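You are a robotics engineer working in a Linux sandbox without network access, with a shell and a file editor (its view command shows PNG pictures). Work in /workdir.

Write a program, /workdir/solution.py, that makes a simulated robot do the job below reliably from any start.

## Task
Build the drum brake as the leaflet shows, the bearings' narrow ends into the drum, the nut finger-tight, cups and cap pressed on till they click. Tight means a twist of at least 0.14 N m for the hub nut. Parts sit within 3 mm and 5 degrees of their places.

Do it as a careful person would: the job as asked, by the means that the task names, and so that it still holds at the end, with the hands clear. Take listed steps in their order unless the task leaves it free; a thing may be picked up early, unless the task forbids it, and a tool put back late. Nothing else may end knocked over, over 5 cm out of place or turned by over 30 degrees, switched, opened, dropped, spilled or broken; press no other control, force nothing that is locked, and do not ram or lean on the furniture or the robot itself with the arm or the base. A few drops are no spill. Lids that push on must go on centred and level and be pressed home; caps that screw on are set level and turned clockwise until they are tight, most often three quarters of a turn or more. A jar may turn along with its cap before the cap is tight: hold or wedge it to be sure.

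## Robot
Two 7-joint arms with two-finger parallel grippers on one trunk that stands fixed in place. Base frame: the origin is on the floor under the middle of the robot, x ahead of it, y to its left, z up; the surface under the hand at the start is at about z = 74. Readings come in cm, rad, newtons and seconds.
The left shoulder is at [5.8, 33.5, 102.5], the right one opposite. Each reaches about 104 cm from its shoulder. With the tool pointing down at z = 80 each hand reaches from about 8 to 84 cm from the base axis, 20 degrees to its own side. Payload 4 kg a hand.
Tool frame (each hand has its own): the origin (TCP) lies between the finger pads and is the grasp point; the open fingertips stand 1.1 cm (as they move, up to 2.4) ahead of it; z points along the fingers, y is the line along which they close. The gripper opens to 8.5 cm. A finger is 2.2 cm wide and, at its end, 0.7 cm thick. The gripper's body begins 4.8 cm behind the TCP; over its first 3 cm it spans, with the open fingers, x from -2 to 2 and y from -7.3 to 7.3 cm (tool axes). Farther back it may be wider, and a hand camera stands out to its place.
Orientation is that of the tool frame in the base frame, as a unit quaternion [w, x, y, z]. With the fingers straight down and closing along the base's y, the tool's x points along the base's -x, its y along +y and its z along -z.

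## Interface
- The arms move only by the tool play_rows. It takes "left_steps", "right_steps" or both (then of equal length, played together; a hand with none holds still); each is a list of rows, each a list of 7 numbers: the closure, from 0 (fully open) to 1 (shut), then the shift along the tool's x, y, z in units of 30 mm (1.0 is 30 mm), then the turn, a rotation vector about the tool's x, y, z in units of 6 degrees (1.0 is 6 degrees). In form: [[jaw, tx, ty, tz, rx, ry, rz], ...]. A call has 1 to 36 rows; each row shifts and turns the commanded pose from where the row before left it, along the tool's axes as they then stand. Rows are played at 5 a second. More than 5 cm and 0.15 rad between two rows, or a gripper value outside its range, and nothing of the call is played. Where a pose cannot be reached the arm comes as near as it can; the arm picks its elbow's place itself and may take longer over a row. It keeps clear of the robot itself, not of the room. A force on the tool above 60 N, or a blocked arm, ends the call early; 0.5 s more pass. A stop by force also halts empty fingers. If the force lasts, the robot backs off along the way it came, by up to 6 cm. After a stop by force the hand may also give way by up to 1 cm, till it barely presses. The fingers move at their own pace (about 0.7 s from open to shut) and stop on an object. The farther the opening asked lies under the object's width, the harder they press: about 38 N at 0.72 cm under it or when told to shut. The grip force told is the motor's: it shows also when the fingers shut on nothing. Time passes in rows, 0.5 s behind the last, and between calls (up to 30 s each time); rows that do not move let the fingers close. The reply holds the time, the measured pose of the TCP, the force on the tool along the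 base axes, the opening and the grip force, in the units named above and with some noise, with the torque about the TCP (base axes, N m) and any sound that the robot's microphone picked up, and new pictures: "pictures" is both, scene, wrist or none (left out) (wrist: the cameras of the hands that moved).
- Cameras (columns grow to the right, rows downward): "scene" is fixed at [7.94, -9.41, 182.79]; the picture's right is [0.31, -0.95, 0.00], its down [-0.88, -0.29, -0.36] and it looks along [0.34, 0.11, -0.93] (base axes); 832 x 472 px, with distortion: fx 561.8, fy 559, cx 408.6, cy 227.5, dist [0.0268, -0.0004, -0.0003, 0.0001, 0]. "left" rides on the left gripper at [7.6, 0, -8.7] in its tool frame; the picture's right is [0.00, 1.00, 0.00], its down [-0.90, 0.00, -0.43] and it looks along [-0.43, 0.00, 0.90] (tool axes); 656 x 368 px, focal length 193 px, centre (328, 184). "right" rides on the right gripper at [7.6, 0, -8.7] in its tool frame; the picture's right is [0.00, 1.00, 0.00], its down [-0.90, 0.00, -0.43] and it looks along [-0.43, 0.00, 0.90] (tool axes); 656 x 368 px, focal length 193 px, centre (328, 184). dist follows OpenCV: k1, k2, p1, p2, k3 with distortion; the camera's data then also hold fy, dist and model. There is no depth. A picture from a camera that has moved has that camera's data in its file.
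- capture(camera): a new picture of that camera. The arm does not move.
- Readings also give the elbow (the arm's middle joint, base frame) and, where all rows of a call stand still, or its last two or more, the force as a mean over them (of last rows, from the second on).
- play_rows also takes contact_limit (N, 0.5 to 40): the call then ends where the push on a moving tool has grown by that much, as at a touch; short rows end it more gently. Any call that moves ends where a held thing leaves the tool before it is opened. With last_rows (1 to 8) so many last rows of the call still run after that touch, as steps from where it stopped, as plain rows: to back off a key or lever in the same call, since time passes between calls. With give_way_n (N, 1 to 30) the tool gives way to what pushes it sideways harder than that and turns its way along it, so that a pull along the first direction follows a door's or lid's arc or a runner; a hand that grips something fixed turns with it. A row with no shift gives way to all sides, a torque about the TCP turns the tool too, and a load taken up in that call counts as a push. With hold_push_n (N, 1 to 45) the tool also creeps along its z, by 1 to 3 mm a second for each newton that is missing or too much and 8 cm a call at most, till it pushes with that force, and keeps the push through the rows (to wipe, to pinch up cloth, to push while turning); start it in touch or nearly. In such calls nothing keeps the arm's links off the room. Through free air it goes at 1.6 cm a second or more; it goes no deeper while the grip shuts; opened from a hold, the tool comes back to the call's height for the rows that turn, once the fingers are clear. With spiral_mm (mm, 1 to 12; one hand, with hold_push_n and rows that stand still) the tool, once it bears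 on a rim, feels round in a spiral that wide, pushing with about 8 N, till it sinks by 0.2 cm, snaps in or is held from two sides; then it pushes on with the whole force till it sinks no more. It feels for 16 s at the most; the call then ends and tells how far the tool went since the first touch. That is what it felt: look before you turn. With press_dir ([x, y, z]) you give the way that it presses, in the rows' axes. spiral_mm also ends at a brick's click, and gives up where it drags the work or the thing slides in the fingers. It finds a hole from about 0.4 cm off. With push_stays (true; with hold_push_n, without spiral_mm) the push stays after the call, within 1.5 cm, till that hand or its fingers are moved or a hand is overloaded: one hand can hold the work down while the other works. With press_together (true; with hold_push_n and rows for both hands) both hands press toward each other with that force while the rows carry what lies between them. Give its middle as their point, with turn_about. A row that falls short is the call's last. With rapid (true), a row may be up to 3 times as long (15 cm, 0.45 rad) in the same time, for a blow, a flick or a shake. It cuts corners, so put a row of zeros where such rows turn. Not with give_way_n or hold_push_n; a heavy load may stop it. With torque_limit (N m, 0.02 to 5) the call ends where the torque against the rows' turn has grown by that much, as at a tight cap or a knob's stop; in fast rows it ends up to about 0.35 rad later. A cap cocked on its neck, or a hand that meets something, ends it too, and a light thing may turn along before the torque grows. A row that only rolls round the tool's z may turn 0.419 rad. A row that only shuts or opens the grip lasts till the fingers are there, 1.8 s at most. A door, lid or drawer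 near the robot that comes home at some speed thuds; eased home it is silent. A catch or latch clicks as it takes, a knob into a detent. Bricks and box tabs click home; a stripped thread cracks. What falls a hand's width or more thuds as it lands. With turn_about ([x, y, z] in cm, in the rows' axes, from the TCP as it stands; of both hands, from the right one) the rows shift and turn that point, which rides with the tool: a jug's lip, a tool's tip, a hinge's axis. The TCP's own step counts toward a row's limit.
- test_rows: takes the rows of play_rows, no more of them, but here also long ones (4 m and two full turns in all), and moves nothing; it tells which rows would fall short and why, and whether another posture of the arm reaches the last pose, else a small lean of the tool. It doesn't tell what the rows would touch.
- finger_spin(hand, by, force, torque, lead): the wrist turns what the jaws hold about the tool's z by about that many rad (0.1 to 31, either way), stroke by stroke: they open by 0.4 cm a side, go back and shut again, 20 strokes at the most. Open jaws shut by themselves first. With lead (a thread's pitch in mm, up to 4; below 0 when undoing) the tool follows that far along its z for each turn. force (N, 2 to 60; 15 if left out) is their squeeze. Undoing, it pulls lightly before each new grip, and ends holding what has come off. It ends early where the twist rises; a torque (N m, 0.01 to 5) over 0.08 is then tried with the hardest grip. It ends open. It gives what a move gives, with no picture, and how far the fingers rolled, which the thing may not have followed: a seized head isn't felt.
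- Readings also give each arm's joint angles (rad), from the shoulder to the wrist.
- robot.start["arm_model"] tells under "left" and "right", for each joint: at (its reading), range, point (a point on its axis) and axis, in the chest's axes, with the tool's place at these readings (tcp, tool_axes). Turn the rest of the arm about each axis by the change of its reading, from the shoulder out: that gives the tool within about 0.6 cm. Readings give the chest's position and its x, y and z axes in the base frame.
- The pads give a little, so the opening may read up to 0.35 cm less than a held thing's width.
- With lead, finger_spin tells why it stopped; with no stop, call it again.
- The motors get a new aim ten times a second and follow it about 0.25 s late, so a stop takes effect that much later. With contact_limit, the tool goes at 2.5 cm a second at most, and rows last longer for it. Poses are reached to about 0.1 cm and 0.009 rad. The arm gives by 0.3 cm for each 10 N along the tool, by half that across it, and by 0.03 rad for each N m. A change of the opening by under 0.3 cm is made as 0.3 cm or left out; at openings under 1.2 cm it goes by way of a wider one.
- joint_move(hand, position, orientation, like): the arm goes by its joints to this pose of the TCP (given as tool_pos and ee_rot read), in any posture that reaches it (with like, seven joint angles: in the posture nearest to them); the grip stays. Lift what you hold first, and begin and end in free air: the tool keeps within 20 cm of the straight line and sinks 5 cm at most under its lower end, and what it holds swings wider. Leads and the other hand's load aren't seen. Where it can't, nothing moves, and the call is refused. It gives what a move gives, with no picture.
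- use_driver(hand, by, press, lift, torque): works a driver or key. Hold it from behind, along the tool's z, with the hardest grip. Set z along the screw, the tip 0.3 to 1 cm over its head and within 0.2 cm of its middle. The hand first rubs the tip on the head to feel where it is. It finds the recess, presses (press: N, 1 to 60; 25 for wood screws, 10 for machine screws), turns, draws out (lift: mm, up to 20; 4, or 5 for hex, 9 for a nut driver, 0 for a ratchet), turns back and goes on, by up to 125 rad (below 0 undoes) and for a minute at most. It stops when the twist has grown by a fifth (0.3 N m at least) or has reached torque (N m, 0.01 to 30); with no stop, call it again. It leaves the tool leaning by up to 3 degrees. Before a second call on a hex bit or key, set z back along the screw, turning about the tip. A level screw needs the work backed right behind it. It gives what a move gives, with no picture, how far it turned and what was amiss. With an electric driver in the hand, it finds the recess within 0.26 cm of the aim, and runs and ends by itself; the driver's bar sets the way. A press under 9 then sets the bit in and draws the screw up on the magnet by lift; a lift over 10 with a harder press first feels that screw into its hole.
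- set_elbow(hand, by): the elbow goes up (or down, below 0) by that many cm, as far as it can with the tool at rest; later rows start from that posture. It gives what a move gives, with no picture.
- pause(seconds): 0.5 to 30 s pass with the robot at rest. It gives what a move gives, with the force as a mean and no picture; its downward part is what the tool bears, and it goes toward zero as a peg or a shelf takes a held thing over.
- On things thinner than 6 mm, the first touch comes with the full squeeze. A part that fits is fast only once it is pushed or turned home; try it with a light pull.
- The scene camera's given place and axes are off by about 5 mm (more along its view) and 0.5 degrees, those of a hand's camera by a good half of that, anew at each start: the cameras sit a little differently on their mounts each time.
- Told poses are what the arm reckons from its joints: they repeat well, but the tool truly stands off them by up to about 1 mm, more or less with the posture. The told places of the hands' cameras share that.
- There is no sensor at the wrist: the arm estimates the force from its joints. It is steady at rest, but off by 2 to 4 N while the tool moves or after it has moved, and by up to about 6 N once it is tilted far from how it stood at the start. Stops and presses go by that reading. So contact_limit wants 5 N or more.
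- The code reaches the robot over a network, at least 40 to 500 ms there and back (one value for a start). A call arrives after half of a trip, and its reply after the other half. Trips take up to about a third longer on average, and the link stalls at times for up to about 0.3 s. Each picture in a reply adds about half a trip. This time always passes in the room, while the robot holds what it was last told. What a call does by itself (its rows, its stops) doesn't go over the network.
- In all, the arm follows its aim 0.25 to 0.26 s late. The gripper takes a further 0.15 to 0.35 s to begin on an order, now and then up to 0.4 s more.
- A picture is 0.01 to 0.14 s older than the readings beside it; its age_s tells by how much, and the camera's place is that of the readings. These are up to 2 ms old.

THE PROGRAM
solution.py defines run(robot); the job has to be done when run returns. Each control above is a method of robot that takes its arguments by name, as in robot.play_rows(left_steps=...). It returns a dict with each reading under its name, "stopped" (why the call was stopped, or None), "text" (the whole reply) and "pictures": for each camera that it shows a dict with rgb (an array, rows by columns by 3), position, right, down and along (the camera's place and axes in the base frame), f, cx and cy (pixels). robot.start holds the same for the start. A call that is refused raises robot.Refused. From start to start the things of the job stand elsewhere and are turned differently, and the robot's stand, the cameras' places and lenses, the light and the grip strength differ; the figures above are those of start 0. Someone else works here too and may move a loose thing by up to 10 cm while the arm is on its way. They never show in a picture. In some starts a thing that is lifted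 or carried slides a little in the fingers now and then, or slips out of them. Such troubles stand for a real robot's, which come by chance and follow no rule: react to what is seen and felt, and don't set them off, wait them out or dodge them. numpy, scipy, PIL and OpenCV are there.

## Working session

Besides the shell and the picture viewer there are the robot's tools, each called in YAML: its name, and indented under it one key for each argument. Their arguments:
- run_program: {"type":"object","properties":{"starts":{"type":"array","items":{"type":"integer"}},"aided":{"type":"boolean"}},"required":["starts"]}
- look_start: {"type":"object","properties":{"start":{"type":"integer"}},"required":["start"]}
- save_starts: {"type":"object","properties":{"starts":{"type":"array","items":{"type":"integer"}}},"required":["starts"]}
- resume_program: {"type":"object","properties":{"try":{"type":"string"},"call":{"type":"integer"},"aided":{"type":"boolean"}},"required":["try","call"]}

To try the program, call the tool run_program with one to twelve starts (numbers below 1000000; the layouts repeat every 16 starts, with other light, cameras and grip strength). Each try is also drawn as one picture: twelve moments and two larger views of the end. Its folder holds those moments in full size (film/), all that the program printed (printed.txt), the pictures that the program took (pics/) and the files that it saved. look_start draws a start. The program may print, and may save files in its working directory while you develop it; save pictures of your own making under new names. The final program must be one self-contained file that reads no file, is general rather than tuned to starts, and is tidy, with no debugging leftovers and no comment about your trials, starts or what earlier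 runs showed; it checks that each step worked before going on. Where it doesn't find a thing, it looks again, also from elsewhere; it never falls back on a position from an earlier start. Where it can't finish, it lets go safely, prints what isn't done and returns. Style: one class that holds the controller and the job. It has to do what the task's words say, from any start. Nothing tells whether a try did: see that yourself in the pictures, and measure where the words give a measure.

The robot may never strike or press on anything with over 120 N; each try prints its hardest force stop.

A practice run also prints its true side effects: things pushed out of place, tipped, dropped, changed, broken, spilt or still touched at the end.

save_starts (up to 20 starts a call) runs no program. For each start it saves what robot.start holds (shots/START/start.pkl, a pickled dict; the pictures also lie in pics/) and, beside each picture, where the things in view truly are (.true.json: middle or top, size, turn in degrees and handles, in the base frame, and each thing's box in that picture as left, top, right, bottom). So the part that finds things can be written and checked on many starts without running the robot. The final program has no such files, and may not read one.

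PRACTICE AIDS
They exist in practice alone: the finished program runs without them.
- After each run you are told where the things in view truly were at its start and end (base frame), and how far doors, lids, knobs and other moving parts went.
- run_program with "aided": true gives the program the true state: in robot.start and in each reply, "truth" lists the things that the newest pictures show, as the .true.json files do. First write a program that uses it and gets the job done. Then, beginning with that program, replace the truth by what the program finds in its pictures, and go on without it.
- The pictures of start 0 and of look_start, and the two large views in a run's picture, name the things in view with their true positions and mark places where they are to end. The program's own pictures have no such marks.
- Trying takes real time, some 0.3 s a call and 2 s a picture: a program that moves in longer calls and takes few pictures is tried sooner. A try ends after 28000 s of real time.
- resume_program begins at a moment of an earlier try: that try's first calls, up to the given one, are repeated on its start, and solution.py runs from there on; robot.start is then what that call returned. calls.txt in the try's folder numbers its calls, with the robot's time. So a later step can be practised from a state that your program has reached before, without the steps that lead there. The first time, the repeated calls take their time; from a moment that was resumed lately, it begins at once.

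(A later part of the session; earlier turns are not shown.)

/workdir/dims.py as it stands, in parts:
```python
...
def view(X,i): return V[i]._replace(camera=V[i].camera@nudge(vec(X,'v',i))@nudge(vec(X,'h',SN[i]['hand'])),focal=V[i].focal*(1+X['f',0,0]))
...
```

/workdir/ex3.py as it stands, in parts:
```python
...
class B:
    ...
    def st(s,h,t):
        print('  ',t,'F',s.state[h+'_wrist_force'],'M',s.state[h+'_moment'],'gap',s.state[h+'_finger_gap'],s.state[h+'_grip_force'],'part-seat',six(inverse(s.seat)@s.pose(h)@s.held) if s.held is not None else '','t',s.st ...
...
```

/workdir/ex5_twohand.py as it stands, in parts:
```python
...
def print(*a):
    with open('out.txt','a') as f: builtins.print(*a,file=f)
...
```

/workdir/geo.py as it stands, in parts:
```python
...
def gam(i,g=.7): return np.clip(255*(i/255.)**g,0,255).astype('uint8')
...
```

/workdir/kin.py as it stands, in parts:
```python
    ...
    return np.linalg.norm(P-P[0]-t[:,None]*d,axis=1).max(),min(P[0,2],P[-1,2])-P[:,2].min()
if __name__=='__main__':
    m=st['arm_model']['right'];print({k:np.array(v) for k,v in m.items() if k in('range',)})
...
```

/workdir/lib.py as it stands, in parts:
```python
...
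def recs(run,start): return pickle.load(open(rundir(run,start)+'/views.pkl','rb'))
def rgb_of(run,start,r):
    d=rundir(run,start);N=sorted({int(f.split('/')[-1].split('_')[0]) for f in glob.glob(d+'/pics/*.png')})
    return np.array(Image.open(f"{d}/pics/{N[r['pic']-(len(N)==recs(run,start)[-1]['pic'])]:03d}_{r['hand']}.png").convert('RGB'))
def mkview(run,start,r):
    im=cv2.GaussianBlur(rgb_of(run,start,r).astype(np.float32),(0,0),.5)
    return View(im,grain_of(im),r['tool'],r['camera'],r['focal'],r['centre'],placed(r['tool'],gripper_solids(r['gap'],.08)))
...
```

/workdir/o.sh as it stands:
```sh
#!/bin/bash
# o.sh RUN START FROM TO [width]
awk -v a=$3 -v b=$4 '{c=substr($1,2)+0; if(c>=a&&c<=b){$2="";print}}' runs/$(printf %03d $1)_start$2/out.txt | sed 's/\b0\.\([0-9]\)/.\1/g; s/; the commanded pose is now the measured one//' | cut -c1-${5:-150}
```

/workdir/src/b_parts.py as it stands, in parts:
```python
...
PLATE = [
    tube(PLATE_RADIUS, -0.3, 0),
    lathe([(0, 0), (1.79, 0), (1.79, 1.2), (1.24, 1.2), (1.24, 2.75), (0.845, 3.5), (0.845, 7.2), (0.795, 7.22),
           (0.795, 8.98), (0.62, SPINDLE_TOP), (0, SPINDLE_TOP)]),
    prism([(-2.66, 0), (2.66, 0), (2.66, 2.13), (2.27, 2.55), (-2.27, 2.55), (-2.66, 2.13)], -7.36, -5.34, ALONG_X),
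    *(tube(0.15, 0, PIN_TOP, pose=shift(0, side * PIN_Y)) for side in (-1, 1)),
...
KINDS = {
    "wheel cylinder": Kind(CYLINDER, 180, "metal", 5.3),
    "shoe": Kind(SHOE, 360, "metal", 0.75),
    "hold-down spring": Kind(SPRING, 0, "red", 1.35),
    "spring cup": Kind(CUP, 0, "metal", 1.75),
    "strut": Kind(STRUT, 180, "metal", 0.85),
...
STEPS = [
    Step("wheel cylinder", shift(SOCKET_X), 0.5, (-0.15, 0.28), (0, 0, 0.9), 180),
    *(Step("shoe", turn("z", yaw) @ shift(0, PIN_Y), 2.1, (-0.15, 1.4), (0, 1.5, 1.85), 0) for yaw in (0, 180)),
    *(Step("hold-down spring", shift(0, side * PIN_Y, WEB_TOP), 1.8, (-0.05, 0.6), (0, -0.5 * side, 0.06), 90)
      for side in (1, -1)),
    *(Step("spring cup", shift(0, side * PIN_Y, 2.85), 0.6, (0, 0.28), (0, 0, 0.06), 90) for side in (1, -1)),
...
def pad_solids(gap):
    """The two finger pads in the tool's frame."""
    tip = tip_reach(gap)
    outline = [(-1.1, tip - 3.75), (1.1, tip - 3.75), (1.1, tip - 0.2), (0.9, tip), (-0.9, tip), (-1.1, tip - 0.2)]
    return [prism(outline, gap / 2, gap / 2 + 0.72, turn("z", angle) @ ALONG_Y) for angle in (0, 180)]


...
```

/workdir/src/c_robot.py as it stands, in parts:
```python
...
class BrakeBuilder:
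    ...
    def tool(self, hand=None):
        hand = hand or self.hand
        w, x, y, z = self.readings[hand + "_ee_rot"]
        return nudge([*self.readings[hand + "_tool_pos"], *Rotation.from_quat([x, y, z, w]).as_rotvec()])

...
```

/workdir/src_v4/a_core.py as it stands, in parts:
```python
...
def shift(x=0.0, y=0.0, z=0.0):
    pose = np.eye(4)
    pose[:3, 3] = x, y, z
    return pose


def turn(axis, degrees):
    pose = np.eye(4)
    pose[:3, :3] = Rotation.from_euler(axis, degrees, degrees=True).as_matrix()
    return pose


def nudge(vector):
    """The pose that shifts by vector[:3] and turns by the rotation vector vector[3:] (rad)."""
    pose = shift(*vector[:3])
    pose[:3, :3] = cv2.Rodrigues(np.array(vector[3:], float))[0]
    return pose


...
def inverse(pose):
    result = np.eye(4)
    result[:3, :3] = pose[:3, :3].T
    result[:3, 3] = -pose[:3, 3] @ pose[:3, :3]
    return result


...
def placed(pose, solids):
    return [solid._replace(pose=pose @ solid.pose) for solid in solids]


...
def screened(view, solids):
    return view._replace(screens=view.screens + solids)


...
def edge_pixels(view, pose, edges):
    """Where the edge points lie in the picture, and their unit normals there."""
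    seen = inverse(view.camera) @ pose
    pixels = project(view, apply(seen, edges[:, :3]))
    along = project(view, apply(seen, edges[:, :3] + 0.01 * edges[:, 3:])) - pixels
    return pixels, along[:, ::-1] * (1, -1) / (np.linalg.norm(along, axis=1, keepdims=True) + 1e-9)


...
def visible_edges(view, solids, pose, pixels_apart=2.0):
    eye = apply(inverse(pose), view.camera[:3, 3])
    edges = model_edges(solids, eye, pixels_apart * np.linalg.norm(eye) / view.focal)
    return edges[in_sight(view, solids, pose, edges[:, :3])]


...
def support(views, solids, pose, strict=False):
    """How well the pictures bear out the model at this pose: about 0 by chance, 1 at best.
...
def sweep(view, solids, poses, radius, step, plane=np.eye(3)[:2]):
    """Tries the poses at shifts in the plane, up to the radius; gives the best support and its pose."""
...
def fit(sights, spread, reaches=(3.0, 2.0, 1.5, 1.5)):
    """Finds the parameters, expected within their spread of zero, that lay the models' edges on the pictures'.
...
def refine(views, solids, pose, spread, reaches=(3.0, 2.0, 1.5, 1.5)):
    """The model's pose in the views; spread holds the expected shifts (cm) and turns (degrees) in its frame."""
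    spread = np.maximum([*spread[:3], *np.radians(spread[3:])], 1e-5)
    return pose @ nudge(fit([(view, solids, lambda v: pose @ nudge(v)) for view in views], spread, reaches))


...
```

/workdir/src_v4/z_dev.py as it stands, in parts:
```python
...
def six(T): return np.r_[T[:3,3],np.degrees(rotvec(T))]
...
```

View /workdir/runs/039_start87/film.png

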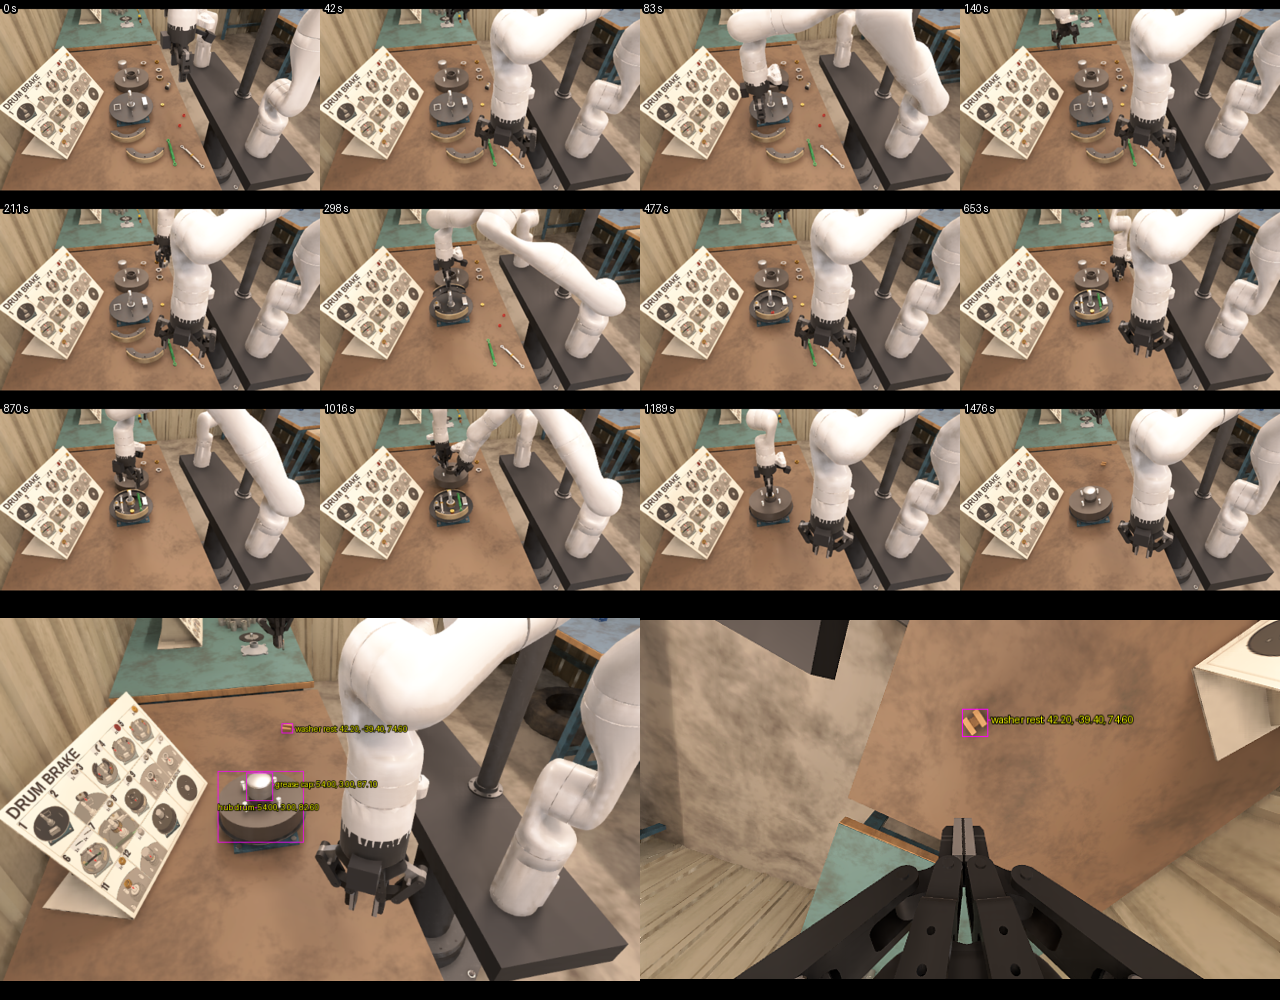

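```bash
cd /workdir && ./o.sh 39 77 118 345 175 | grep -v " press \|grasp\|inspect" | head -75; tail -3 runs/039_start76/out.txt | cut -c1-170
```

```text
c120  t259 gripped F[.00 -.70 2.60] gap 1.41
c122  t261 hold .30 -.00 [.01 .02 .00 .13 -.04 .00] TRUE [39.5, 13.9] foot 75.0 yaw -129.0 tilt 0 [.06 .03 -1.21 -.07 -.11 -.00] at [39.53 13.94 75.05] F[.60 .00 -.20] gap 1.4
c124  t263 hold .29 .01 [-.01 .03 -.00 .09 -.07 -.00] TRUE [39.5, 14.0] foot 83.5 yaw -129.0 tilt 0 [-.01 .34 -.39 -.02 -.24 .00] at [39.58 14.00 83.51] F[.60 .60 .80] gap 1.4
c126  t267 hold .51 .00 [.00 -.02 -.00 .31 .04 .00] TRUE [54.0, 9.9] foot 83.4 yaw -69.0 tilt 0 [.00 -.02 -.01 .27 .14 -.00] at [54.01 9.93 83.41] F[-1.20 -.20 1.30] gap 1.41
c128  t273 lowered [.01 -.05 .28 .20 .13 -.02] F[-2.10 1.30 6.30] gap 1.41
c132  t278 RESULT .69 [-.05 .05 .40 .63 .09 .00] TRUE [53.9, 10.1] foot 80.7 yaw -69.0 tilt 0
c132  t278 NOTE again
c134  t281 RESULT .69 [-.05 .09 .34 .72 .18 -.00] TRUE [53.9, 10.1] foot 80.7 yaw -69.0 tilt 0
c134  t281 NOTE again
c136  t285 RESULT .62 [-.06 .11 .30 -.15 -.07 .00] TRUE [53.9, 10.1] foot 80.7 yaw -69.0 tilt 0
c136  t285 SETBACK it is not in its seat
c136  t285 STEP hold-down spring 1
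c151  t310 SURVEY missing [hold-down spring]
c151  t310 NOTE odd hold-down spring [53.90 10.10 81.30] 0
c155  t334 RESULT .58 [-.07 .06 .65 -.02 -.03 -.00] TRUE [53.9, 10.1] foot 80.7 yaw -69.0 tilt 0
c155  t334 NOTE guide False
c161  t346 NOTE astray .27 [53.86 10.17 80.69] tilt .00
c168  t365 gripped F[-1.00 .70 -1.40] gap 1.41
c170  t367 hold .57 -.00 [-.04 .00 -.00 .04 -.18 .00] TRUE [53.9, 10.1] foot 81.6 yaw -69.0 tilt 0 [-.03 -.04 -.07 .07 -.57 .00] at [53.86 10.12 81.63] F[-1.00 -.60 .20] gap 1
c172  t368 hold .53 .00 [.00 -.02 .00 -.31 -.21 .00] TRUE [53.9, 10.1] foot 83.7 yaw -69.0 tilt 0 [.01 -.07 -.07 -.34 -.59 -.00] at [53.82 10.06 83.71] F[-.60 1.40 1.60] gap 1
c174  t371 hold .53 .00 [.00 -.00 -.00 -.26 -.22 .00] TRUE [54.1, 10.1] foot 83.7 yaw -69.0 tilt 0 [.01 -.10 -.15 -.24 -.40 -.00] at [53.97 9.99 83.68] F[-1.30 .40 1.30] gap 1
c176  t376 lowered [-.00 .10 -.01 .19 .28 .01] F[-.90 -.50 1.30] gap 1.41
c180  t381 RESULT .59 [-.02 .06 -.09 -.76 .40 .00] TRUE [54.0, 10.2] foot 80.7 yaw -68.0 tilt 0
c180  t381 STEP hold-down spring 0
c187  t393 gripped F[-.80 .10 .00] gap 1.34
c189  t395 hold .56 -.01 [.01 -.02 -.00 -.03 -.03 -.00] TRUE [41.4, .0] foot 74.9 yaw -99.0 tilt 0 [.02 -.28 -.30 -.15 -.01 -.00] at [41.35 -.04 74.98] F[-.10 .80 -.20] gap 1.
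c191  t397 hold .50 -.01 [-.01 -.03 -.00 -.17 -.04 -.00] TRUE [41.4, .0] foot 83.7 yaw -99.0 tilt 0 [.00 -.39 -.46 -.09 -.04 -.00] at [41.39 -.02 83.72] F[-.50 -.60 1.80] gap 
c193  t402 hold .67 -.00 [.01 -.02 -.00 .09 -.10 .00] TRUE [54.0, -4.0] foot 83.7 yaw 172.0 tilt 0 [.01 -.14 -.15 .05 -.40 .00] at [53.93 -4.03 83.69] F[-1.20 -.20 -.60] gap 1
c195  t407 lowered [.05 .02 .04 .21 .06 -.25] F[-2.10 -.80 3.00] gap 1.34
c199  t412 RESULT .66 [.06 .02 .09 -.64 -.22 -.00] TRUE [54.0, -4.0] foot 80.7 yaw 171.0 tilt 0
c199  t412 STEP spring cup 0
c207  t428 gripped F[.00 -1.10 2.20] gap 1.76
c209  t430 hold .41 .02 [-.02 .01 -.00 -.13 .00 .00] TRUE [38.9, 4.3] foot 75.0 yaw -59.0 tilt 0 [-.03 .22 -.31 .06 .01 -.00] at [38.98 4.36 75.01] F[.20 -.60 -.40] gap 1.76
c211  t433 hold .56 .01 [.01 .02 -.00 .04 -.11 -.00] TRUE [38.9, 4.3] foot 83.5 yaw -59.0 tilt 0 [-.00 .29 -.41 .15 -.10 .00] at [38.95 4.33 83.54] F[.00 -.80 1.50] gap 1.76
c213  t437 hold .58 .06 [-.01 -.02 .00 .24 .05 .00] TRUE [54.0, 10.0] foot 83.4 yaw 12.0 tilt 0 [-.00 .56 -.81 .39 -.07 .00] at [54.05 10.02 83.48] F[-.60 -.80 1.60] gap 1.76
c215  t441 lowered [.06 .04 .29 -.25 -.30 .11] F[-2.20 .60 7.10] gap 1.66
c216  t448 >> [the left tool went since the first touch: [-.12, .05, .01] stopped in row 5 (left hand): it sank and bears again, or is held from two sides]
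c216  t448 spiral [-.02 .06 .29 -.42 -1.11 -.13] F[1.50 -.50 2.80] gap 1.66
c216  t448 SETBACK it does not go onto its seat
c216  t448 STEP spring cup 1
c220  t458 put down [39.00 4.00 73.83] .17 F[.40 -.10 2.60] gap 1.66
c230  t472 gripped F[-.40 .30 4.50] gap 1.66
c232  t474 hold .47 .00 [-.04 .05 .01 -.10 -.06 -.00] TRUE [38.6, 4.0] foot 74.9 yaw -47.0 tilt 0 [-.04 .07 -.02 -.03 -.16 -.00] at [38.81 4.11 74.74] F[-.50 .70 .40] gap 1.66
c234  t476 hold .58 .01 [.01 .00 .00 -.02 -.08 .00] TRUE [38.6, 4.0] foot 83.7 yaw -47.0 tilt 0 [.01 .07 -.10 -.02 -.23 -.00] at [38.84 4.11 83.51] F[-.90 .10 .40] gap 1.66
c236  t480 hold .63 .01 [.00 .00 .01 .56 .01 .00] TRUE [54.0, 9.8] foot 83.7 yaw 23.0 tilt 0 [-.01 .22 -.31 .53 .04 .00] at [54.03 9.99 83.55] F[-.20 -1.00 1.70] gap 1.66
c238  t484 lowered [.04 .02 .11 .06 .01 .01] F[.80 1.00 2.80] gap 1.66
c250  t498 >> [heard: snap]
c250  t498 pressed .28 31.90 True
c253  t502 RESULT .71 [.00 -.01 .27 .73 .01 .00] TRUE [54.0, 10.0] foot 81.9 yaw 23.0 tilt 0
c253  t502 STEP spring cup 0
c260  t513 gripped F[-.50 1.00 .60] gap 1.63
c262  t515 hold .68 .00 [-.03 -.04 -.00 .15 .07 -.00] TRUE [31.1, -4.1] foot 74.9 yaw -87.0 tilt 0 [-.03 .01 -.09 .26 .30 -.00] at [31.16 -4.06 74.98] F[-.60 .00 2.40] gap 1.6
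c264  t517 hold .76 .01 [-.01 .00 -.01 -.00 .10 .00] TRUE [31.1, -4.1] foot 83.5 yaw -87.0 tilt 0 [-.01 .07 -.11 .13 .51 -.00] at [31.12 -4.03 83.55] F[-1.00 -.40 .60] gap 1.6
c266  t522 hold .70 .02 [-.01 .01 .01 .54 .02 .00] TRUE [54.0, -4.0] foot 83.5 yaw -67.0 tilt 0 [.00 .36 -.54 .42 -.00 .00] at [54.07 -3.97 83.53] F[-.70 .50 2.60] gap 1.63
c268  t526 lowered [.03 -.01 .35 .01 -.08 .09] F[-1.80 1.60 4.50] gap 1.63
c269  t533 >> [the left tool went since the first touch: [-.12, .07, .02] stopped in row 5 (left hand): it sank and bears again, or is held from two sides]
c269  t533 spiral [-.02 .04 .36 -.40 -1.30 .10] F[.90 -1.10 1.80] gap 1.63
c269  t533 SETBACK it does not go onto its seat
c269  t533 STEP spring cup 1
c273  t543 put down [34.00 -4.00 73.83] .18 F[.00 .70 2.30] gap 1.63
c283  t558 gripped F[1.40 -1.80 3.40] gap 1.63
c285  t560 hold .64 .00 [.04 .02 .01 .39 .10 -.00] TRUE [33.9, -4.1] foot 74.9 yaw -88.0 tilt 0 [.04 .00 .03 .39 .29 -.00] at [33.99 -3.97 74.77] F[-.50 .60 1.60] gap 1.63
c287  t562 hold .74 -.01 [-.00 .00 .00 .23 .11 .00] TRUE [33.9, -4.1] foot 83.7 yaw -88.0 tilt 0 [-.01 -.01 .02 .23 .44 -.00] at [33.98 -3.94 83.50] F[-.90 .80 .50] gap 1.63
c289  t566 hold .71 .02 [-.00 .01 .01 .62 .02 .00] TRUE [54.1, -4.1] foot 83.7 yaw -68.0 tilt 1 [-.01 .14 -.19 .57 .04 -.00] at [54.09 -3.93 83.56] F[.10 -.10 .30] gap 1.63
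c291  t570 lowered [.01 .11 .20 .11 -.08 .39] F[-2.00 2.90 3.60] gap 1.63
c302  t584 >> [heard: snap]
c302  t584 pressed .26 21.50 True
c305  t588 RESULT .70 [-.02 -.01 .30 1.02 -.13 -.00] TRUE [54.0, -4.0] foot 81.9 yaw -68.0 tilt 0
c305  t588 NOTE again
c307  t591 RESULT .78 [-.02 -.03 .37 .98 -.04 -.00] TRUE [54.0, -4.0] foot 81.9 yaw -68.0 tilt 0
c307  t591 NOTE again
c309  t595 RESULT .81 [-.01 -.02 .38 .54 .22 -.00] TRUE [54.0, -4.0] foot 81.9 yaw -68.0 tilt 0
c309  t595 SETBACK it is not in its seat
c309  t595 STEP spring cup 2
c324  t622 SURVEY missing [spring cup]
c445 p121 t958   pressed 0.00 14.60 True
c448 p122 t962   RESULT 0.75 [-0.02 0.06 0.07 -0.32 -0.19 -0.00] TRUE [54.0, 3.1] foot 85.2 yaw -70.0 tilt 0
c449 p122 t966 END cpu 76.12
```

```bash
cd /workdir && ./o.sh 39 87 305 420 175 | grep -v "grasp\|inspect" | head -40; echo; ./o.sh 39 83 497 545 175
```

```text
c307  t657 gripped F[1.40 1.40 .00] gap 4.48
c309  t659 hold .73 .00 [-.01 .00 .01 .15 -.41 .00] TRUE [35.0, -22.2] foot 75.0 yaw -73.0 tilt 0 [-.02 .00 .02 .14 -.46 .00] at [35.07 -22.16 75.03] F[-.10 1.10 -2.80] gap 4.
c311  t663 hold .76 .00 [.02 .00 -.01 -.14 -.18 -.00] TRUE [35.1, -22.2] foot 89.4 yaw -73.0 tilt 0 [.03 .00 -.03 -.15 -.38 -.00] at [35.16 -22.20 89.43] F[1.30 .10 -2.60] gap
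c312  t667 >> [stopped in row 17 (right hand): the held thing left the tool]
c312  t667 SETBACK it slipped out of the fingers
c312  t667 STEP large bearing 1
c327  t696 SURVEY missing [large bearing]
c327  t696 NOTE odd large bearing [54.20 2.90 82.30] 8
c331  t719 RESULT .70 [.14 -.02 1.31 1.60 4.68 -.00] TRUE [54.2, 2.9] foot 81.1 yaw -50.0 tilt 8
c331  t719 NOTE guide False
c337  t734 NOTE astray .14 [53.20 2.71 79.00] tilt .00 fall
c337  t734 SETBACK it is not to be seen
c337  t734 STEP large bearing 2
c352  t769 SURVEY missing [large bearing]
c352  t769 NOTE odd large bearing [54.20 2.90 82.30] 8
c356  t798 RESULT .70 [.13 -.05 1.39 1.93 5.01 -.00] TRUE [54.2, 2.9] foot 81.1 yaw -50.0 tilt 8
c356  t798 NOTE guide False
c362  t812 NOTE astray .10 [53.37 3.09 80.71] tilt .00
c362  t812 SETBACK it is not to be seen
c362  t812 STEP large bearing 3
c377  t848 SURVEY missing [large bearing]
c377  t848 NOTE odd large bearing [54.20 2.90 82.30] 8
c381  t875 RESULT .73 [.15 -.04 1.40 1.70 4.58 .00] TRUE [54.2, 2.9] foot 81.1 yaw -50.0 tilt 8
c381  t875 NOTE guide False
c387  t890 NOTE astray .13 [53.99 3.41 80.65] tilt .00
c387  t890 SETBACK it is not to be seen
c387  t890 STEP large bearing 4
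c402  t923 SURVEY missing [large bearing]
c402  t923 NOTE odd large bearing [54.20 2.90 82.30] 8
c406  t948 RESULT .69 [.16 -.04 1.40 1.64 4.53 -.00] TRUE [54.2, 2.9] foot 81.1 yaw -50.0 tilt 8
c406  t948 NOTE guide True
c410  t962 press [-.02 .08] 1.51 [1.00 -.20 2.30] 2.60
c411  t964 press [-.07 .08] 1.46 [-.20 .40 6.60] 2.63
c412  t965 press [-.09 .06] 1.14 [-.90 .30 7.60] 2.63
c413  t966 press [-.10 .06] 1.13 [-1.20 -.70 12.40] 2.63
c414  t967 press [-.11 .13] 1.05 [-2.50 -1.80 19.00] 2.69
c415  t968 press [-.11 .11] .83 [-1.70 -1.50 21.50] 2.69
c416  t970 press [-.10 .12] .75 [-2.80 -2.30 25.40] 2.69
c417  t971 press [-.15 .08] .30 [-.40 -.80 23.50] 2.69
c418  t972 press [-.13 .09] .04 [-1.00 -1.40 25.80] 2.69

c497  t1116 SETBACK it has to be laid down in the open for a proper hold
c497  t1116 STEP cap 2
c501  t1128 put down [39.00 -6.00 73.92] -.08 F[.10 .90 2.20] gap 5.38
c504  t1132 grasp right .18 yaw -20.00 lean .00
c507  t1142 NOTE lies [-21.10 -29.40 -6.90]
c507  t1142 inspect 1.00 .08 230 moved [-.76 .06 105.32] TRUE [39.5, -13.7] foot 74.0 yaw -140.0 tilt 0 [39.33 -6.69 -134.68]
c507  t1142 SETBACK it is no longer where it was
c507  t1142 STEP cap 3
c522  t1174 SURVEY missing []
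c522  t1174 grasp right 4.21 yaw -1.26 lean 12.61
c525  t1197 NOTE lies [-26.30 -32.30 2.00]
c525  t1197 inspect 1.00 .17 215 moved [-.03 -.84 .31] TRUE [39.5, -13.7] foot 74.0 yaw -140.0 tilt 0 [25.57 6.58 178.48]
c525  t1197 SETBACK it is no longer where it was
c525  t1197 STEP cap 4
c540  t1228 SURVEY missing []
c540  t1228 grasp right .17 yaw -30.00 lean .00
c543  t1248 NOTE lies [101.90 34.50 -.30]
c543  t1248 inspect 1.00 .72 233 moved [.01 -.05 .00] TRUE [39.5, -13.7] foot 74.0 yaw -140.0 tilt 0 [39.60 -13.75 .00]
c543  t1248 grasp right .00 yaw -30.00 lean .00
```

```bash
cd /workdir && for d in runs/039_* runs/037_*; do echo $(basename $d) $(grep calibrated $d/out.txt | tr -d '[]' | awk '{printf "%s s%s m(%s %s %s) r%s p(%s %s %s) | ",substr($5,1,1),$6,$7,$8,$9,$10,$13,$14,$15}') $(awk '/STEP/{s=$0} s~/spring cup|cap/&&/ pressed/{printf "%s ",$5}' $d/out.txt); done; sed -n '/^def fit(/,/^def sweep/p' src/a_core.py
```

```text
039_start76 l s0.73 m(7.79 -0.20 -8.59) r-20.02 p(53.91 2.97 79.05) | r s0.73 m(7.61 -0.07 -8.97) r-20.05 p(54.05 3.06 79.08) | 0.09 0.07 0.00
039_start77 l s0.65 m(7.44 -0.10 -8.43) r-19.73 p(54.03 3.03 78.83) | r s0.71 m(7.80 0.11 -8.60) r-20.05 p(53.92 3.02 79.04) | 0.28 0.26 0.10 0.07
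039_start78 l s0.77 m(7.84 0.23 -8.45) r-19.80 p(53.99 2.93 79.08) | r s0.76 m(7.48 -0.28 -8.47) r-20.18 p(54.03 3.04 79.10) | 0.09 0.09 0.02
039_start79 l s0.78 m(7.85 0.10 -8.58) r-19.91 p(53.96 3.00 79.00) | r s0.77 m(7.48 -0.14 -7.93) r-20.17 p(54.09 3.06 79.09) | 0.11 0.10 0.04
039_start80 l s0.75 m(7.71 0.01 -8.94) r-19.60 p(53.99 3.02 78.97) | r s0.74 m(7.59 -0.10 -8.95) r-20.07 p(53.91 3.12 78.99) | 0.13 0.10 0.05
039_start81 l s0.77 m(7.85 0.31 -8.75) r-19.98 p(53.94 2.99 78.99) | r s0.76 m(7.38 0.30 -8.00) r-20.34 p(53.95 3.06 79.03) | 0.08 0.08 0.01
039_start82 l s0.77 m(7.81 0.12 -8.89) r-20.04 p(53.96 2.99 79.06) | r s0.76 m(8.01 0.11 -8.60) r-20.16 p(54.01 2.99 79.01) | 0.06 0.04 0.01
039_start83 l s0.76 m(7.92 0.11 -8.81) r-20.15 p(53.94 2.99 78.92) | r s0.74 m(7.26 -0.38 -8.38) r-19.76 p(53.99 3.03 79.04) | 0.10 0.06 0.03
039_start84 l s0.78 m(7.76 -0.07 -8.73) r-20.17 p(53.99 3.01 79.03) | r s0.75 m(7.28 -0.32 -8.67) r-20.02 p(53.96 3.01 79.05) | 0.06 0.05 0.01
039_start85 l s0.78 m(7.48 0.05 -8.92) r-20.10 p(53.97 3.00 78.98) | r s0.78 m(7.26 -0.14 -8.21) r-19.66 p(53.89 3.08 79.06) | 0.09 0.11 0.01
039_start86 l s0.75 m(7.33 -0.04 -8.27) r-20.10 p(53.92 2.99 79.07) | r s0.74 m(7.56 -0.05 -8.66) r-20.10 p(54.00 3.01 79.04) | 0.07 0.09 0.04
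039_start87 l s0.77 m(7.64 0.06 -8.80) r-19.77 p(53.96 2.99 79.00) | r s0.78 m(7.37 -0.20 -8.21) r-20.37 p(53.98 3.05 79.06) | 0.09 0.09 0.02
037_start64 l s0.74 m(7.79 0.03 -8.85) r-19.91 p(54.02 3.07 78.99) | r s0.75 m(7.96 0.02 -9.26) r-19.99 p(54.03 3.03 79.06) | 0.06 0.10 0.04
037_start65 l s0.78 m(7.39 -0.09 -8.09) r-19.91 p(53.96 3.06 78.98) | r s0.76 m(7.95 -0.07 -9.36) r-19.67 p(53.99 2.97 79.04) | 0.05 -0.01 -0.01 0.02
037_start66 l s0.73 m(7.53 0.06 -8.47) r-20.21 p(53.93 2.99 79.00) | r s0.71 m(7.68 0.15 -8.15) r-19.90 p(53.97 3.05 79.08) | 0.05 0.05 0.01
037_start67 l s0.73 m(7.81 0.13 -8.66) r-20.07 p(53.95 3.01 79.05) | r s0.76 m(7.46 -0.30 -8.43) r-20.10 p(53.95 3.07 79.11) | 0.06 -0.03 0.01
037_start68 l s0.76 m(7.88 -0.23 -8.35) r-19.77 p(53.96 3.00 79.01) | r s0.72 m(7.76 0.10 -8.71) r-20.02 p(54.06 2.97 79.01) | 0.09
037_start69 l s0.69 m(7.82 -0.23 -8.42) r-20.13 p(53.95 3.00 79.00) | r s0.76 m(7.55 -0.11 -8.52) r-20.11 p(53.99 3.04 79.05) |
def fit(sights, spread, reaches=(3.0, 2.0, 1.5, 1.5)):
    """Finds the parameters, expected within their spread of zero, that lay the models' edges on the pictures'.

    Each sight is a view, a model and a function that gives the model's pose from the parameters.
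    """
    values = np.zeros(len(spread))
    prior = 1 / np.square(spread)
    for reach in reaches:
        slopes, offsets, weights = [], [], []
        for view, solids, pose_of in sights:
            pose = pose_of(values)
            edges = visible_edges(view, solids, pose)
            if len(edges) == 0:
                continue
            pixels, normals = edge_pixels(view, pose, edges)
            offset, strength = find_edges(view, pixels, normals, reach)
            moved = [project(view, apply(inverse(view.camera) @ pose_of(values + step), edges[:, :3]))
                     for step in 1e-5 * np.eye(len(values))]
            slopes.append(((moved - pixels) * normals).sum(2).T / 1e-5)
            offsets.append(offset)
            weights.append(strength ** 2 / (strength ** 2 + 64) * np.where(crowded(pixels, normals), 0.1, 1))
        if not slopes:
            break
        slopes, offsets, weights = np.vstack(slopes), np.concatenate(offsets), np.concatenate(weights)
        change = np.zeros(len(values))
        for scale in np.geomspace(1.5 * reach, 0.7, 6):
            trust = weights / (1 + ((offsets - slopes @ change) / scale) ** 2) ** 2
            change = np.linalg.solve(slopes.T @ (slopes * trust[:, None]) + np.diag(prior),
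                                     slopes.T @ (trust * offsets) - prior * values)
        values = values + change
    return values


def refine(views, solids, pose, spread, reaches=(3.0, 2.0, 1.5, 1.5)):
    """The model's pose in the views; spread holds the expected shifts (cm) and turns (degrees) in its frame."""
    spread = np.maximum([*spread[:3], *np.radians(spread[3:])], 1e-5)
    return pose @ nudge(fit([(view, solids, lambda v: pose @ nudge(v)) for view in views], spread, reaches))


# ---------------------------------------------------------------- searching the table

CELL = 0.25
AREA = np.dstack(np.meshgrid(np.arange(24, 79, CELL), np.arange(-62, 62, CELL), indexing="ij"))


def top_view(view, image, height):
    """The image's values over the area at this height; not a number where it is out of the picture."""
    points = apply(inverse(view.camera), np.dstack([AREA, np.full(AREA.shape[:2], height)]))
    return cv2.remap(image, project(view, points).astype(np.float32), None, cv2.INTER_LINEAR,
                     borderValue=(np.nan,) * 3)


def colour_masks(view, table):
    """For each colour, how surely each pixel shows it rather than the table top; not a number behind a screen."""
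    red, green, blue = np.log(cv2.split(view.image + 8))
    tone = cv2.GaussianBlur(np.dstack([red - green, green - blue, (red + green + blue) / 3]), (0, 0), 0.7)
    for solid in view.screens:
        corners = apply(inverse(view.camera), solid_edges(solid, view.camera[:3, 3], 0.5)[:, :3])
        cv2.fillConvexPoly(tone, cv2.convexHull(project(view, corners).astype(np.int32)), (np.nan,) * 3)
    tones = top_view(view, tone, table)
    tone -= np.median(tones[tones[..., 0] >= np.nanmedian(tones[..., 0])], 0)
    red, green = np.clip(5 * tone[..., 0] - 1, 0, 1), np.clip(-5 * tone[..., 0] - 1.5, 0, 1)
    strange = np.clip(2 * np.linalg.norm(tone / np.float32([0.12, 0.2, 0.67]), axis=2) - 0.9, 0, 1)
    return {"red": red, "green": green, "metal": strange * (1 - red) * (1 - green)}


def relief(solids):
    """The model's height over each cell round its origin; 0 beside it."""
    corners = surface_points(solids)
    cells = int((np.hypot(corners[:, 0], corners[:, 1]).max() + 1.5) / CELL)
    line = CELL * np.arange(-cells, cells + 1)
    points = np.stack(np.meshgrid(line, line, np.arange(0.1, corners[:, 2].max(), 0.2), indexing="ij"), -1)
    filled = np.any([inside(solid, apply(inverse(solid.pose), points)) for solid in solids], 0)
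    return (filled * points[..., 2]).max(2)


def likely_places(views, masks, solids, period, table):
    """The few poses at which the model's outline best matches a patch of the masks, and how well (0 to 1)."""
    heights = relief(solids)
    body = heights > 0
    level = table + np.median(heights[body])
    cover = np.nan_to_num(np.fmin.reduce([top_view(view, mask, level) for view, mask in zip(views, masks)]))
    away = CELL * ndimage.distance_transform_edt(~ndimage.binary_fill_holes(body))
    ring = (away > 0.3) & (away < 1.1)
    template = (body / body.sum() - ring / ring.sum()).astype(np.float32)
    yaws = np.arange(0, max(period, 1), 5)
    matches = np.dstack([cv2.filter2D(cover, -1, ndimage.rotate(template, yaw, reshape=False, order=1))
                         for yaw in yaws])
    best = matches.max(2)
    peaks = np.argwhere((best == ndimage.maximum_filter(best, 13)) & (best > 0.25))
    peaks = sorted(map(tuple, peaks), key=lambda cell: -best[cell])[:10]
    return [(best[cell], shift(*AREA[cell], table) @ turn("z", yaws[matches[cell].argmax()])) for cell in peaks]
```

```bash
cd /workdir && cat > t21.py <<'E'
from lib import *
def cal(run,n,hand,show=False):
    R=[r for r in recs(run,n) if 'calibrate' in r['by'] and r['hand']==hand][-5:]
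    views=[mkview(run,n,r) for r in R];plate=shift(54,3,79)
    pads = pad_solids(R[-1]['gap'])
    mean = views[-1]._replace(grain=np.mean([view.grain for view in views], 0), screens=[])
    trials = [shift(z=z) @ mean.tool for z in np.linspace(-1.1, 1.1, 23)]
    mount = inverse(sweep(mean, pads, trials, 1.1, 0.05)[1]) @ mean.camera
    views = [view._replace(camera=view.tool @ mount) for view in views]
    plate = sweep(views[-1], PLATE, [plate @ turn("z", yaw) for yaw in range(-6, 7)], 1.5, 0.08)[1]
    print(run,n,hand,'init',six(mount)[:3],plate[:3,3])
    for it in range(3):
        def sights(view, index):
            def shown(v, pose):
                return view.camera @ inverse(view.camera @ nudge(v[:6])) @ pose
            return [(view._replace(screens=[]), pads, lambda v: shown(v, view.tool)),
                    (view, PLATE, lambda v: shown(v, shift(*v[index:index + 3]) @ plate @ nudge(v[6:12])))]
        spread = [0.3] * 3 + [0.01] * 3 + [0.5] * 3 + [1e-5, 1e-5, 0.05] + [0.03] * 3 * len(views)
        values = fit([sight for k, view in enumerate(views) for sight in sights(view, 12 + 3 * k)],spread, (4, 3, 2, 1.5, 1.5))
        mount, plate = mount @ nudge(values[:6]), plate @ nudge(values[6:12])
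        views=[view._replace(camera=view.tool @ mount) for view in views]
        print('  ',round(support(views,PLATE,plate),3),round(np.mean([support([v._replace(screens=[])],pads,v.tool) for v in views]),3),six(mount),plate[:3,3])
    if show:
        ims=[]
        for r,v in list(zip(R,views))[3:]:
            im=cv2.resize(gam(rgb_of(run,n,r)),None,fx=3,fy=3,interpolation=cv2.INTER_CUBIC)
            for so,po,vv in((PLATE,plate,v),(pads,v.tool,v._replace(screens=[]))):
                for p in edge_pixels(vv,po,visible_edges(vv,so,po))[0]: cv2.circle(im,tuple(((p+.5)*3).astype(int).tolist()),1,(0,255,0),-1)
            ims.append(im[250:850,630:1350])
        Image.fromarray(np.hstack(ims)).save('v/a.png')
if __name__=='__main__':
    cal(39,77,'left',True);cal(39,83,'left');cal(37,69,'left');cal(39,78,'right')
E
python3 t21.py
```

```text
39 77 left init [ 7.42 -0.06 -8.4 ] [54.16  3.08 79.  ]
   0.654 0.462 [  7.44  -0.1   -8.43 -19.73 -19.82  87.98] [54.03  3.03 78.83]
   0.655 0.461 [  7.44  -0.1   -8.43 -19.73 -19.82  87.97] [54.03  3.03 78.83]
   0.655 0.462 [  7.43  -0.11  -8.43 -19.73 -19.81  87.96] [54.03  3.03 78.83]
39 83 left init [ 7.92  0.1  -8.83] [53.84  3.   79.  ]
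   0.758 0.55 [  7.92   0.11  -8.81 -20.15 -19.99  88.51] [53.94  2.99 78.92]
   0.759 0.55 [  7.92   0.11  -8.8  -20.15 -20.    88.51] [53.94  2.99 78.93]
   0.758 0.55 [  7.92   0.11  -8.8  -20.15 -20.    88.51] [53.94  2.99 78.93]
37 69 left init [ 7.72 -0.22 -8.45] [53.92  3.08 79.  ]
   0.693 0.513 [  7.82  -0.23  -8.42 -20.13 -20.29  88.48] [53.95  3.   79.  ]
   0.693 0.513 [  7.82  -0.22  -8.42 -20.13 -20.3   88.49] [53.95  3.   79.  ]
   0.693 0.513 [  7.82  -0.22  -8.42 -20.13 -20.3   88.5 ] [53.95  3.   79.  ]
39 78 right init [ 7.43 -0.32 -8.46] [54.    3.08 79.  ]
   0.757 0.504 [  7.48  -0.28  -8.47 -20.18 -20.09  88.59] [54.03  3.04 79.1 ]
   0.757 0.504 [  7.48  -0.27  -8.47 -20.17 -20.1   88.61] [54.03  3.04 79.1 ]
   0.757 0.504 [  7.48  -0.27  -8.47 -20.17 -20.1   88.61] [54.03  3.04 79.1 ]
```

View /workdir/v/a.png

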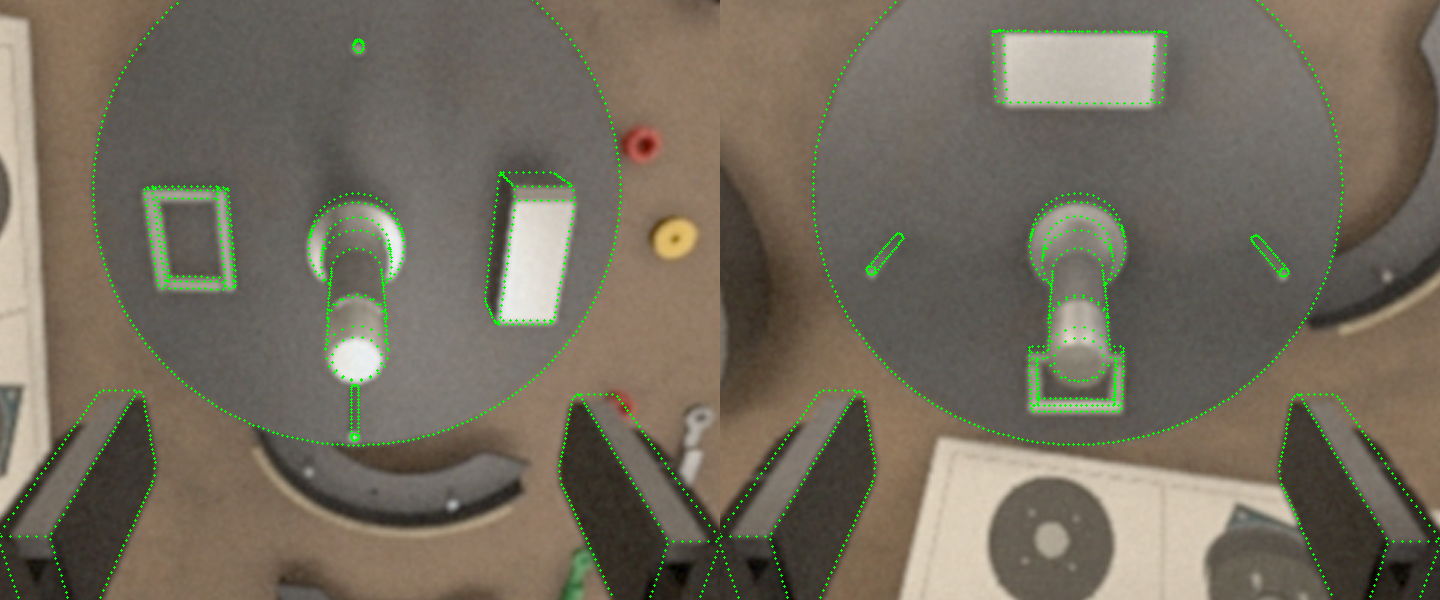

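```bash
cd /workdir && cat > t22.py <<'E'
from lib import *
for run,n,hand in ((39,77,'left'),(39,84,'left')):
    R=[r for r in recs(run,n) if r['hand']==hand]
    last=R[-1];mount=last['mount'][hand];plate=last['plates'][hand];print(n,'f',last['focal'],plate[:3,3])
    for r in R[1:9]+[r for r in R if 'verify' in r['by']][:5]:
        v=mkview(run,n,r);v=v._replace(camera=v.tool@mount)
        fitted=[s for st in STEPS[:r['built']+('verify' in r['by'])] for s in placed(plate@st.seat,KINDS[st.name].solids)]
        p=refine([screened(v,fitted)],PLATE,plate,(.3,.3,.3,0,0,.3))
        q=refine([v._replace(screens=[])],pad_solids(r['gap']),v.tool,(.3,.3,.3,0,0,0))
        print(' ',r['by'][-2][:6],v.camera[:3,3].round(),p[:3,3]-plate[:3,3],'gap',r['gap'],'pads',(inverse(v.tool)@q)[:3,3])
E
python3 t22.py; sed -n '/^def find_edges/,/^def fit(/p' src/a_core.py; sed -n '/^def tip_reach/,/^def gripper_solids/p' src/a_core.py
```

```text
77 f 192.7 [54.03  3.03 78.83]
  set_up [ 50.  -3. 105.] [ 0.   -0.01  0.06] gap 8.51 pads [ 0.02  0.   -0.01]
  set_up [ 61.   3. 100.] [-0.11 -0.03 -0.09] gap 8.51 pads [ 0.02  0.   -0.  ]
  set_up [ 58.  -3. 100.] [-0.02  0.04 -0.02] gap 8.51 pads [ 0.02 -0.   -0.01]
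  set_up [ 54.  -4. 101.] [0.03 0.02 0.03] gap 8.51 pads [ 0.01 -0.   -0.  ]
  set_up [ 47.   3. 100.] [ 0.07 -0.01  0.03] gap 8.51 pads [ 0.01 -0.   -0.01]
  is_mis [ 51.  22. 103.] [ 0.1  -0.02 -0.06] gap 8.51 pads [ 0.01 -0.   -0.01]
  is_mis [ 31.  14. 103.] [-0.07  0.03 -0.11] gap 8.51 pads [ 0.01 -0.   -0.01]
  is_mis [ 32.  33. 103.] [ 0.02  0.11 -0.02] gap 8.51 pads [ 0.01 -0.   -0.01]
  fit_pa [68.  3. 94.] [-0.23 -0.02 -0.14] gap 6.08 pads [-0.23 -0.    0.19]
  fit_pa [61. 12. 96.] [-0.12 -0.02 -0.02] gap 1.54 pads [-0.4   0.01  0.4 ]
  fit_pa [47. -6. 96.] [ 0.11 -0.09  0.06] gap 1.54 pads [-0.38  0.01  0.38]
  fit_pa [54.  2. 95.] [-0.    0.11  0.05] gap 2.21 pads [-0.29  0.    0.29]
  verify [ 49.   5. 101.] [0.02 0.09 0.08] gap 8.51 pads [ 0.01 -0.   -0.01]
84 f 192.7 [53.99  3.01 79.03]
  set_up [ 50.  -4. 106.] [-0.01 -0.03  0.05] gap 8.53 pads [-0.02 -0.01  0.  ]
  set_up [ 62.   3. 101.] [-0.02  0.02 -0.08] gap 8.53 pads [ 0. -0. -0.]
  set_up [ 58.  -3. 101.] [ 0.03 -0.    0.02] gap 8.53 pads [-0.01  0.01  0.01]
  set_up [ 54.  -4. 101.] [ 0.01 -0.02  0.02] gap 8.53 pads [-0.01 -0.    0.  ]
  set_up [ 46.   3. 101.] [-0.03  0.01  0.02] gap 8.53 pads [-0.01  0.   -0.  ]
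  is_mis [ 50.  22. 104.] [ 0.03  0.06 -0.  ] gap 8.53 pads [-0. -0. -0.]
  is_mis [ 30.  14. 104.] [-0.15  0.08  0.05] gap 8.53 pads [-0.  0. -0.]
  is_mis [ 32.  33. 104.] [-0.09  0.21  0.09] gap 8.53 pads [ 0.01  0.   -0.  ]
  fit_pa [68.  3. 94.] [-0.03 -0.   -0.04] gap 6.09 pads [-0.03  0.    0.03]
  fit_pa [62. 11. 96.] [ 0.04  0.05 -0.01] gap 1.53 pads [-0.22  0.01  0.22]
  fit_pa [46. -6. 97.] [-0.07 -0.05 -0.  ] gap 1.53 pads [-0.21  0.01  0.23]
  fit_pa [54.  2. 95.] [-0.01 -0.01 -0.02] gap 2.21 pads [-0.13  0.    0.13]
  fit_pa [ 54. -11.  95.] [-0.02 -0.06 -0.  ] gap 2.21 pads [-0.16  0.    0.12]
def find_edges(view, pixels, normals, reach):
    """The offset along each normal of the nearest clear edge within reach, and that edge's strength."""
    offsets = np.arange(-reach - 1.0, reach + 1.01, 0.5)
    places = pixels[:, None] + offsets[None, :, None] * normals[:, None]
    along = (normals[:, ::-1] * (1, -1))[:, None]
    profile = sum(sample(view.image, places + k * along) for k in (-0.8, 0, 0.8)) / 3
    slope = np.linalg.norm(profile[:, 2:] - profile[:, :-2], axis=2)
    before, here, after = slope[:, :-2], slope[:, 1:-1], slope[:, 2:]
    offsets = offsets[2:-2]
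    merit = ((here >= before) & (here > after)) * here / (here + 20) * np.exp(-0.7 * (offsets / reach) ** 2)
    pick = np.arange(len(pixels)), merit.argmax(1)
    bend = np.minimum(before[pick] - 2 * here[pick] + after[pick], -1e-6)
    fine = np.clip(0.25 * (before[pick] - after[pick]) / bend, -0.25, 0.25)
    return offsets[pick[1]] + fine, here[pick] * (merit[pick] > 0)


def crowded(pixels, normals):
    """Which edge points have another edge running so close beside them that the two blur into one."""
    first, second = cKDTree(pixels).query_pairs(2.2, output_type="ndarray").T
    apart = pixels[second] - pixels[first]
    beside = np.minimum(*(np.abs((apart * normals[k]).sum(1)) for k in (first, second))) > 0.45
    beside &= np.abs((normals[first] * normals[second]).sum(1)) > 0.93
    result = np.zeros(len(pixels), bool)
    result[first[beside]] = result[second[beside]] = True
    return result


def grain_of(image):
    """For each pixel, the direction of its edge as a doubled angle, with a length from 0 (flat) to 1."""
    gx, gy = (cv2.Scharr(image, cv2.CV_32F, k, 1 - k) / 32 for k in (1, 0))
    xx, yy, xy = (gx * gx).sum(2), (gy * gy).sum(2), (gx * gy).sum(2)
    return np.dstack([xx - yy, 2 * xy]) / (xx + yy + 30)[..., None]


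def visible_edges(view, solids, pose, pixels_apart=2.0):
    eye = apply(inverse(pose), view.camera[:3, 3])
    edges = model_edges(solids, eye, pixels_apart * np.linalg.norm(eye) / view.focal)
    return edges[in_sight(view, solids, pose, edges[:, :3])]


def agreement(view, pixels, normals):
    """How well the picture's edges run along the model's (-1 to 1), for rows of places of its edge points."""
    doubled = np.column_stack([normals[:, 0] ** 2 - normals[:, 1] ** 2, 2 * normals[:, 0] * normals[:, 1]])
    return (sample(view.grain, pixels) * doubled).sum(2)


def support(views, solids, pose, strict=False):
    """How well the pictures bear out the model at this pose: about 0 by chance, 1 at best.

    If strict, only edges within a pixel of the model's count, which tells parts of like shape apart.
    """
    total, count = 0.0, 10
    for view in views:
        edges = visible_edges(view, solids, pose)
        if len(edges):
            pixels, normals = edge_pixels(view, pose, edges)
            scores = agreement(view, pixels[None], normals)[0]
            if strict:
                offsets, strengths = find_edges(view, pixels, normals, 2.0)
                scores *= (strengths > 0) * np.exp(-2 * offsets ** 2)
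            total, count = total + scores.sum(), count + len(edges)
    return total / count


def sweep(view, solids, poses, radius, step, plane=np.eye(3)[:2]):
    """Tries the poses at shifts in the plane, up to the radius; gives the best support and its pose."""
    line = step * np.arange(-int(radius / step), int(radius / step) + 1)
    x, y = np.meshgrid(line, line)
    shifts = np.dstack([x, y])[np.hypot(x, y) <= radius] @ plane
    best = 0.0, poses[0]
    for pose in poses:
        edges = visible_edges(view, solids, pose)
        edges = edges[::1 + len(edges) // 400]
        if len(edges):
            seen = inverse(view.camera)
            points = apply(seen @ pose, edges[:, :3]) + (shifts @ seen[:3, :3].T)[:, None]
            normals = edge_pixels(view, pose, edges)[1]
            scores = agreement(view, project(view, points), normals).sum(1) / (len(edges) + 10)
            if scores.max() > best[0]:
                best = float(scores.max()), shift(*shifts[scores.argmax()]) @ pose
    return best


def fit(sights, spread, reaches=(3.0, 2.0, 1.5, 1.5)):
def tip_reach(gap):
    """How far the fingertips stand ahead of the TCP at this opening."""
    return np.sqrt(5.75 ** 2 - (gap / 2 - 0.57) ** 2) - 3.3


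def hold_at(tips, width):
    """The tool's pose that has its fingertips at this pose as they span the width."""
    return tips @ shift(z=-tip_reach(width))


def gripper_solids(gap, margin):
```

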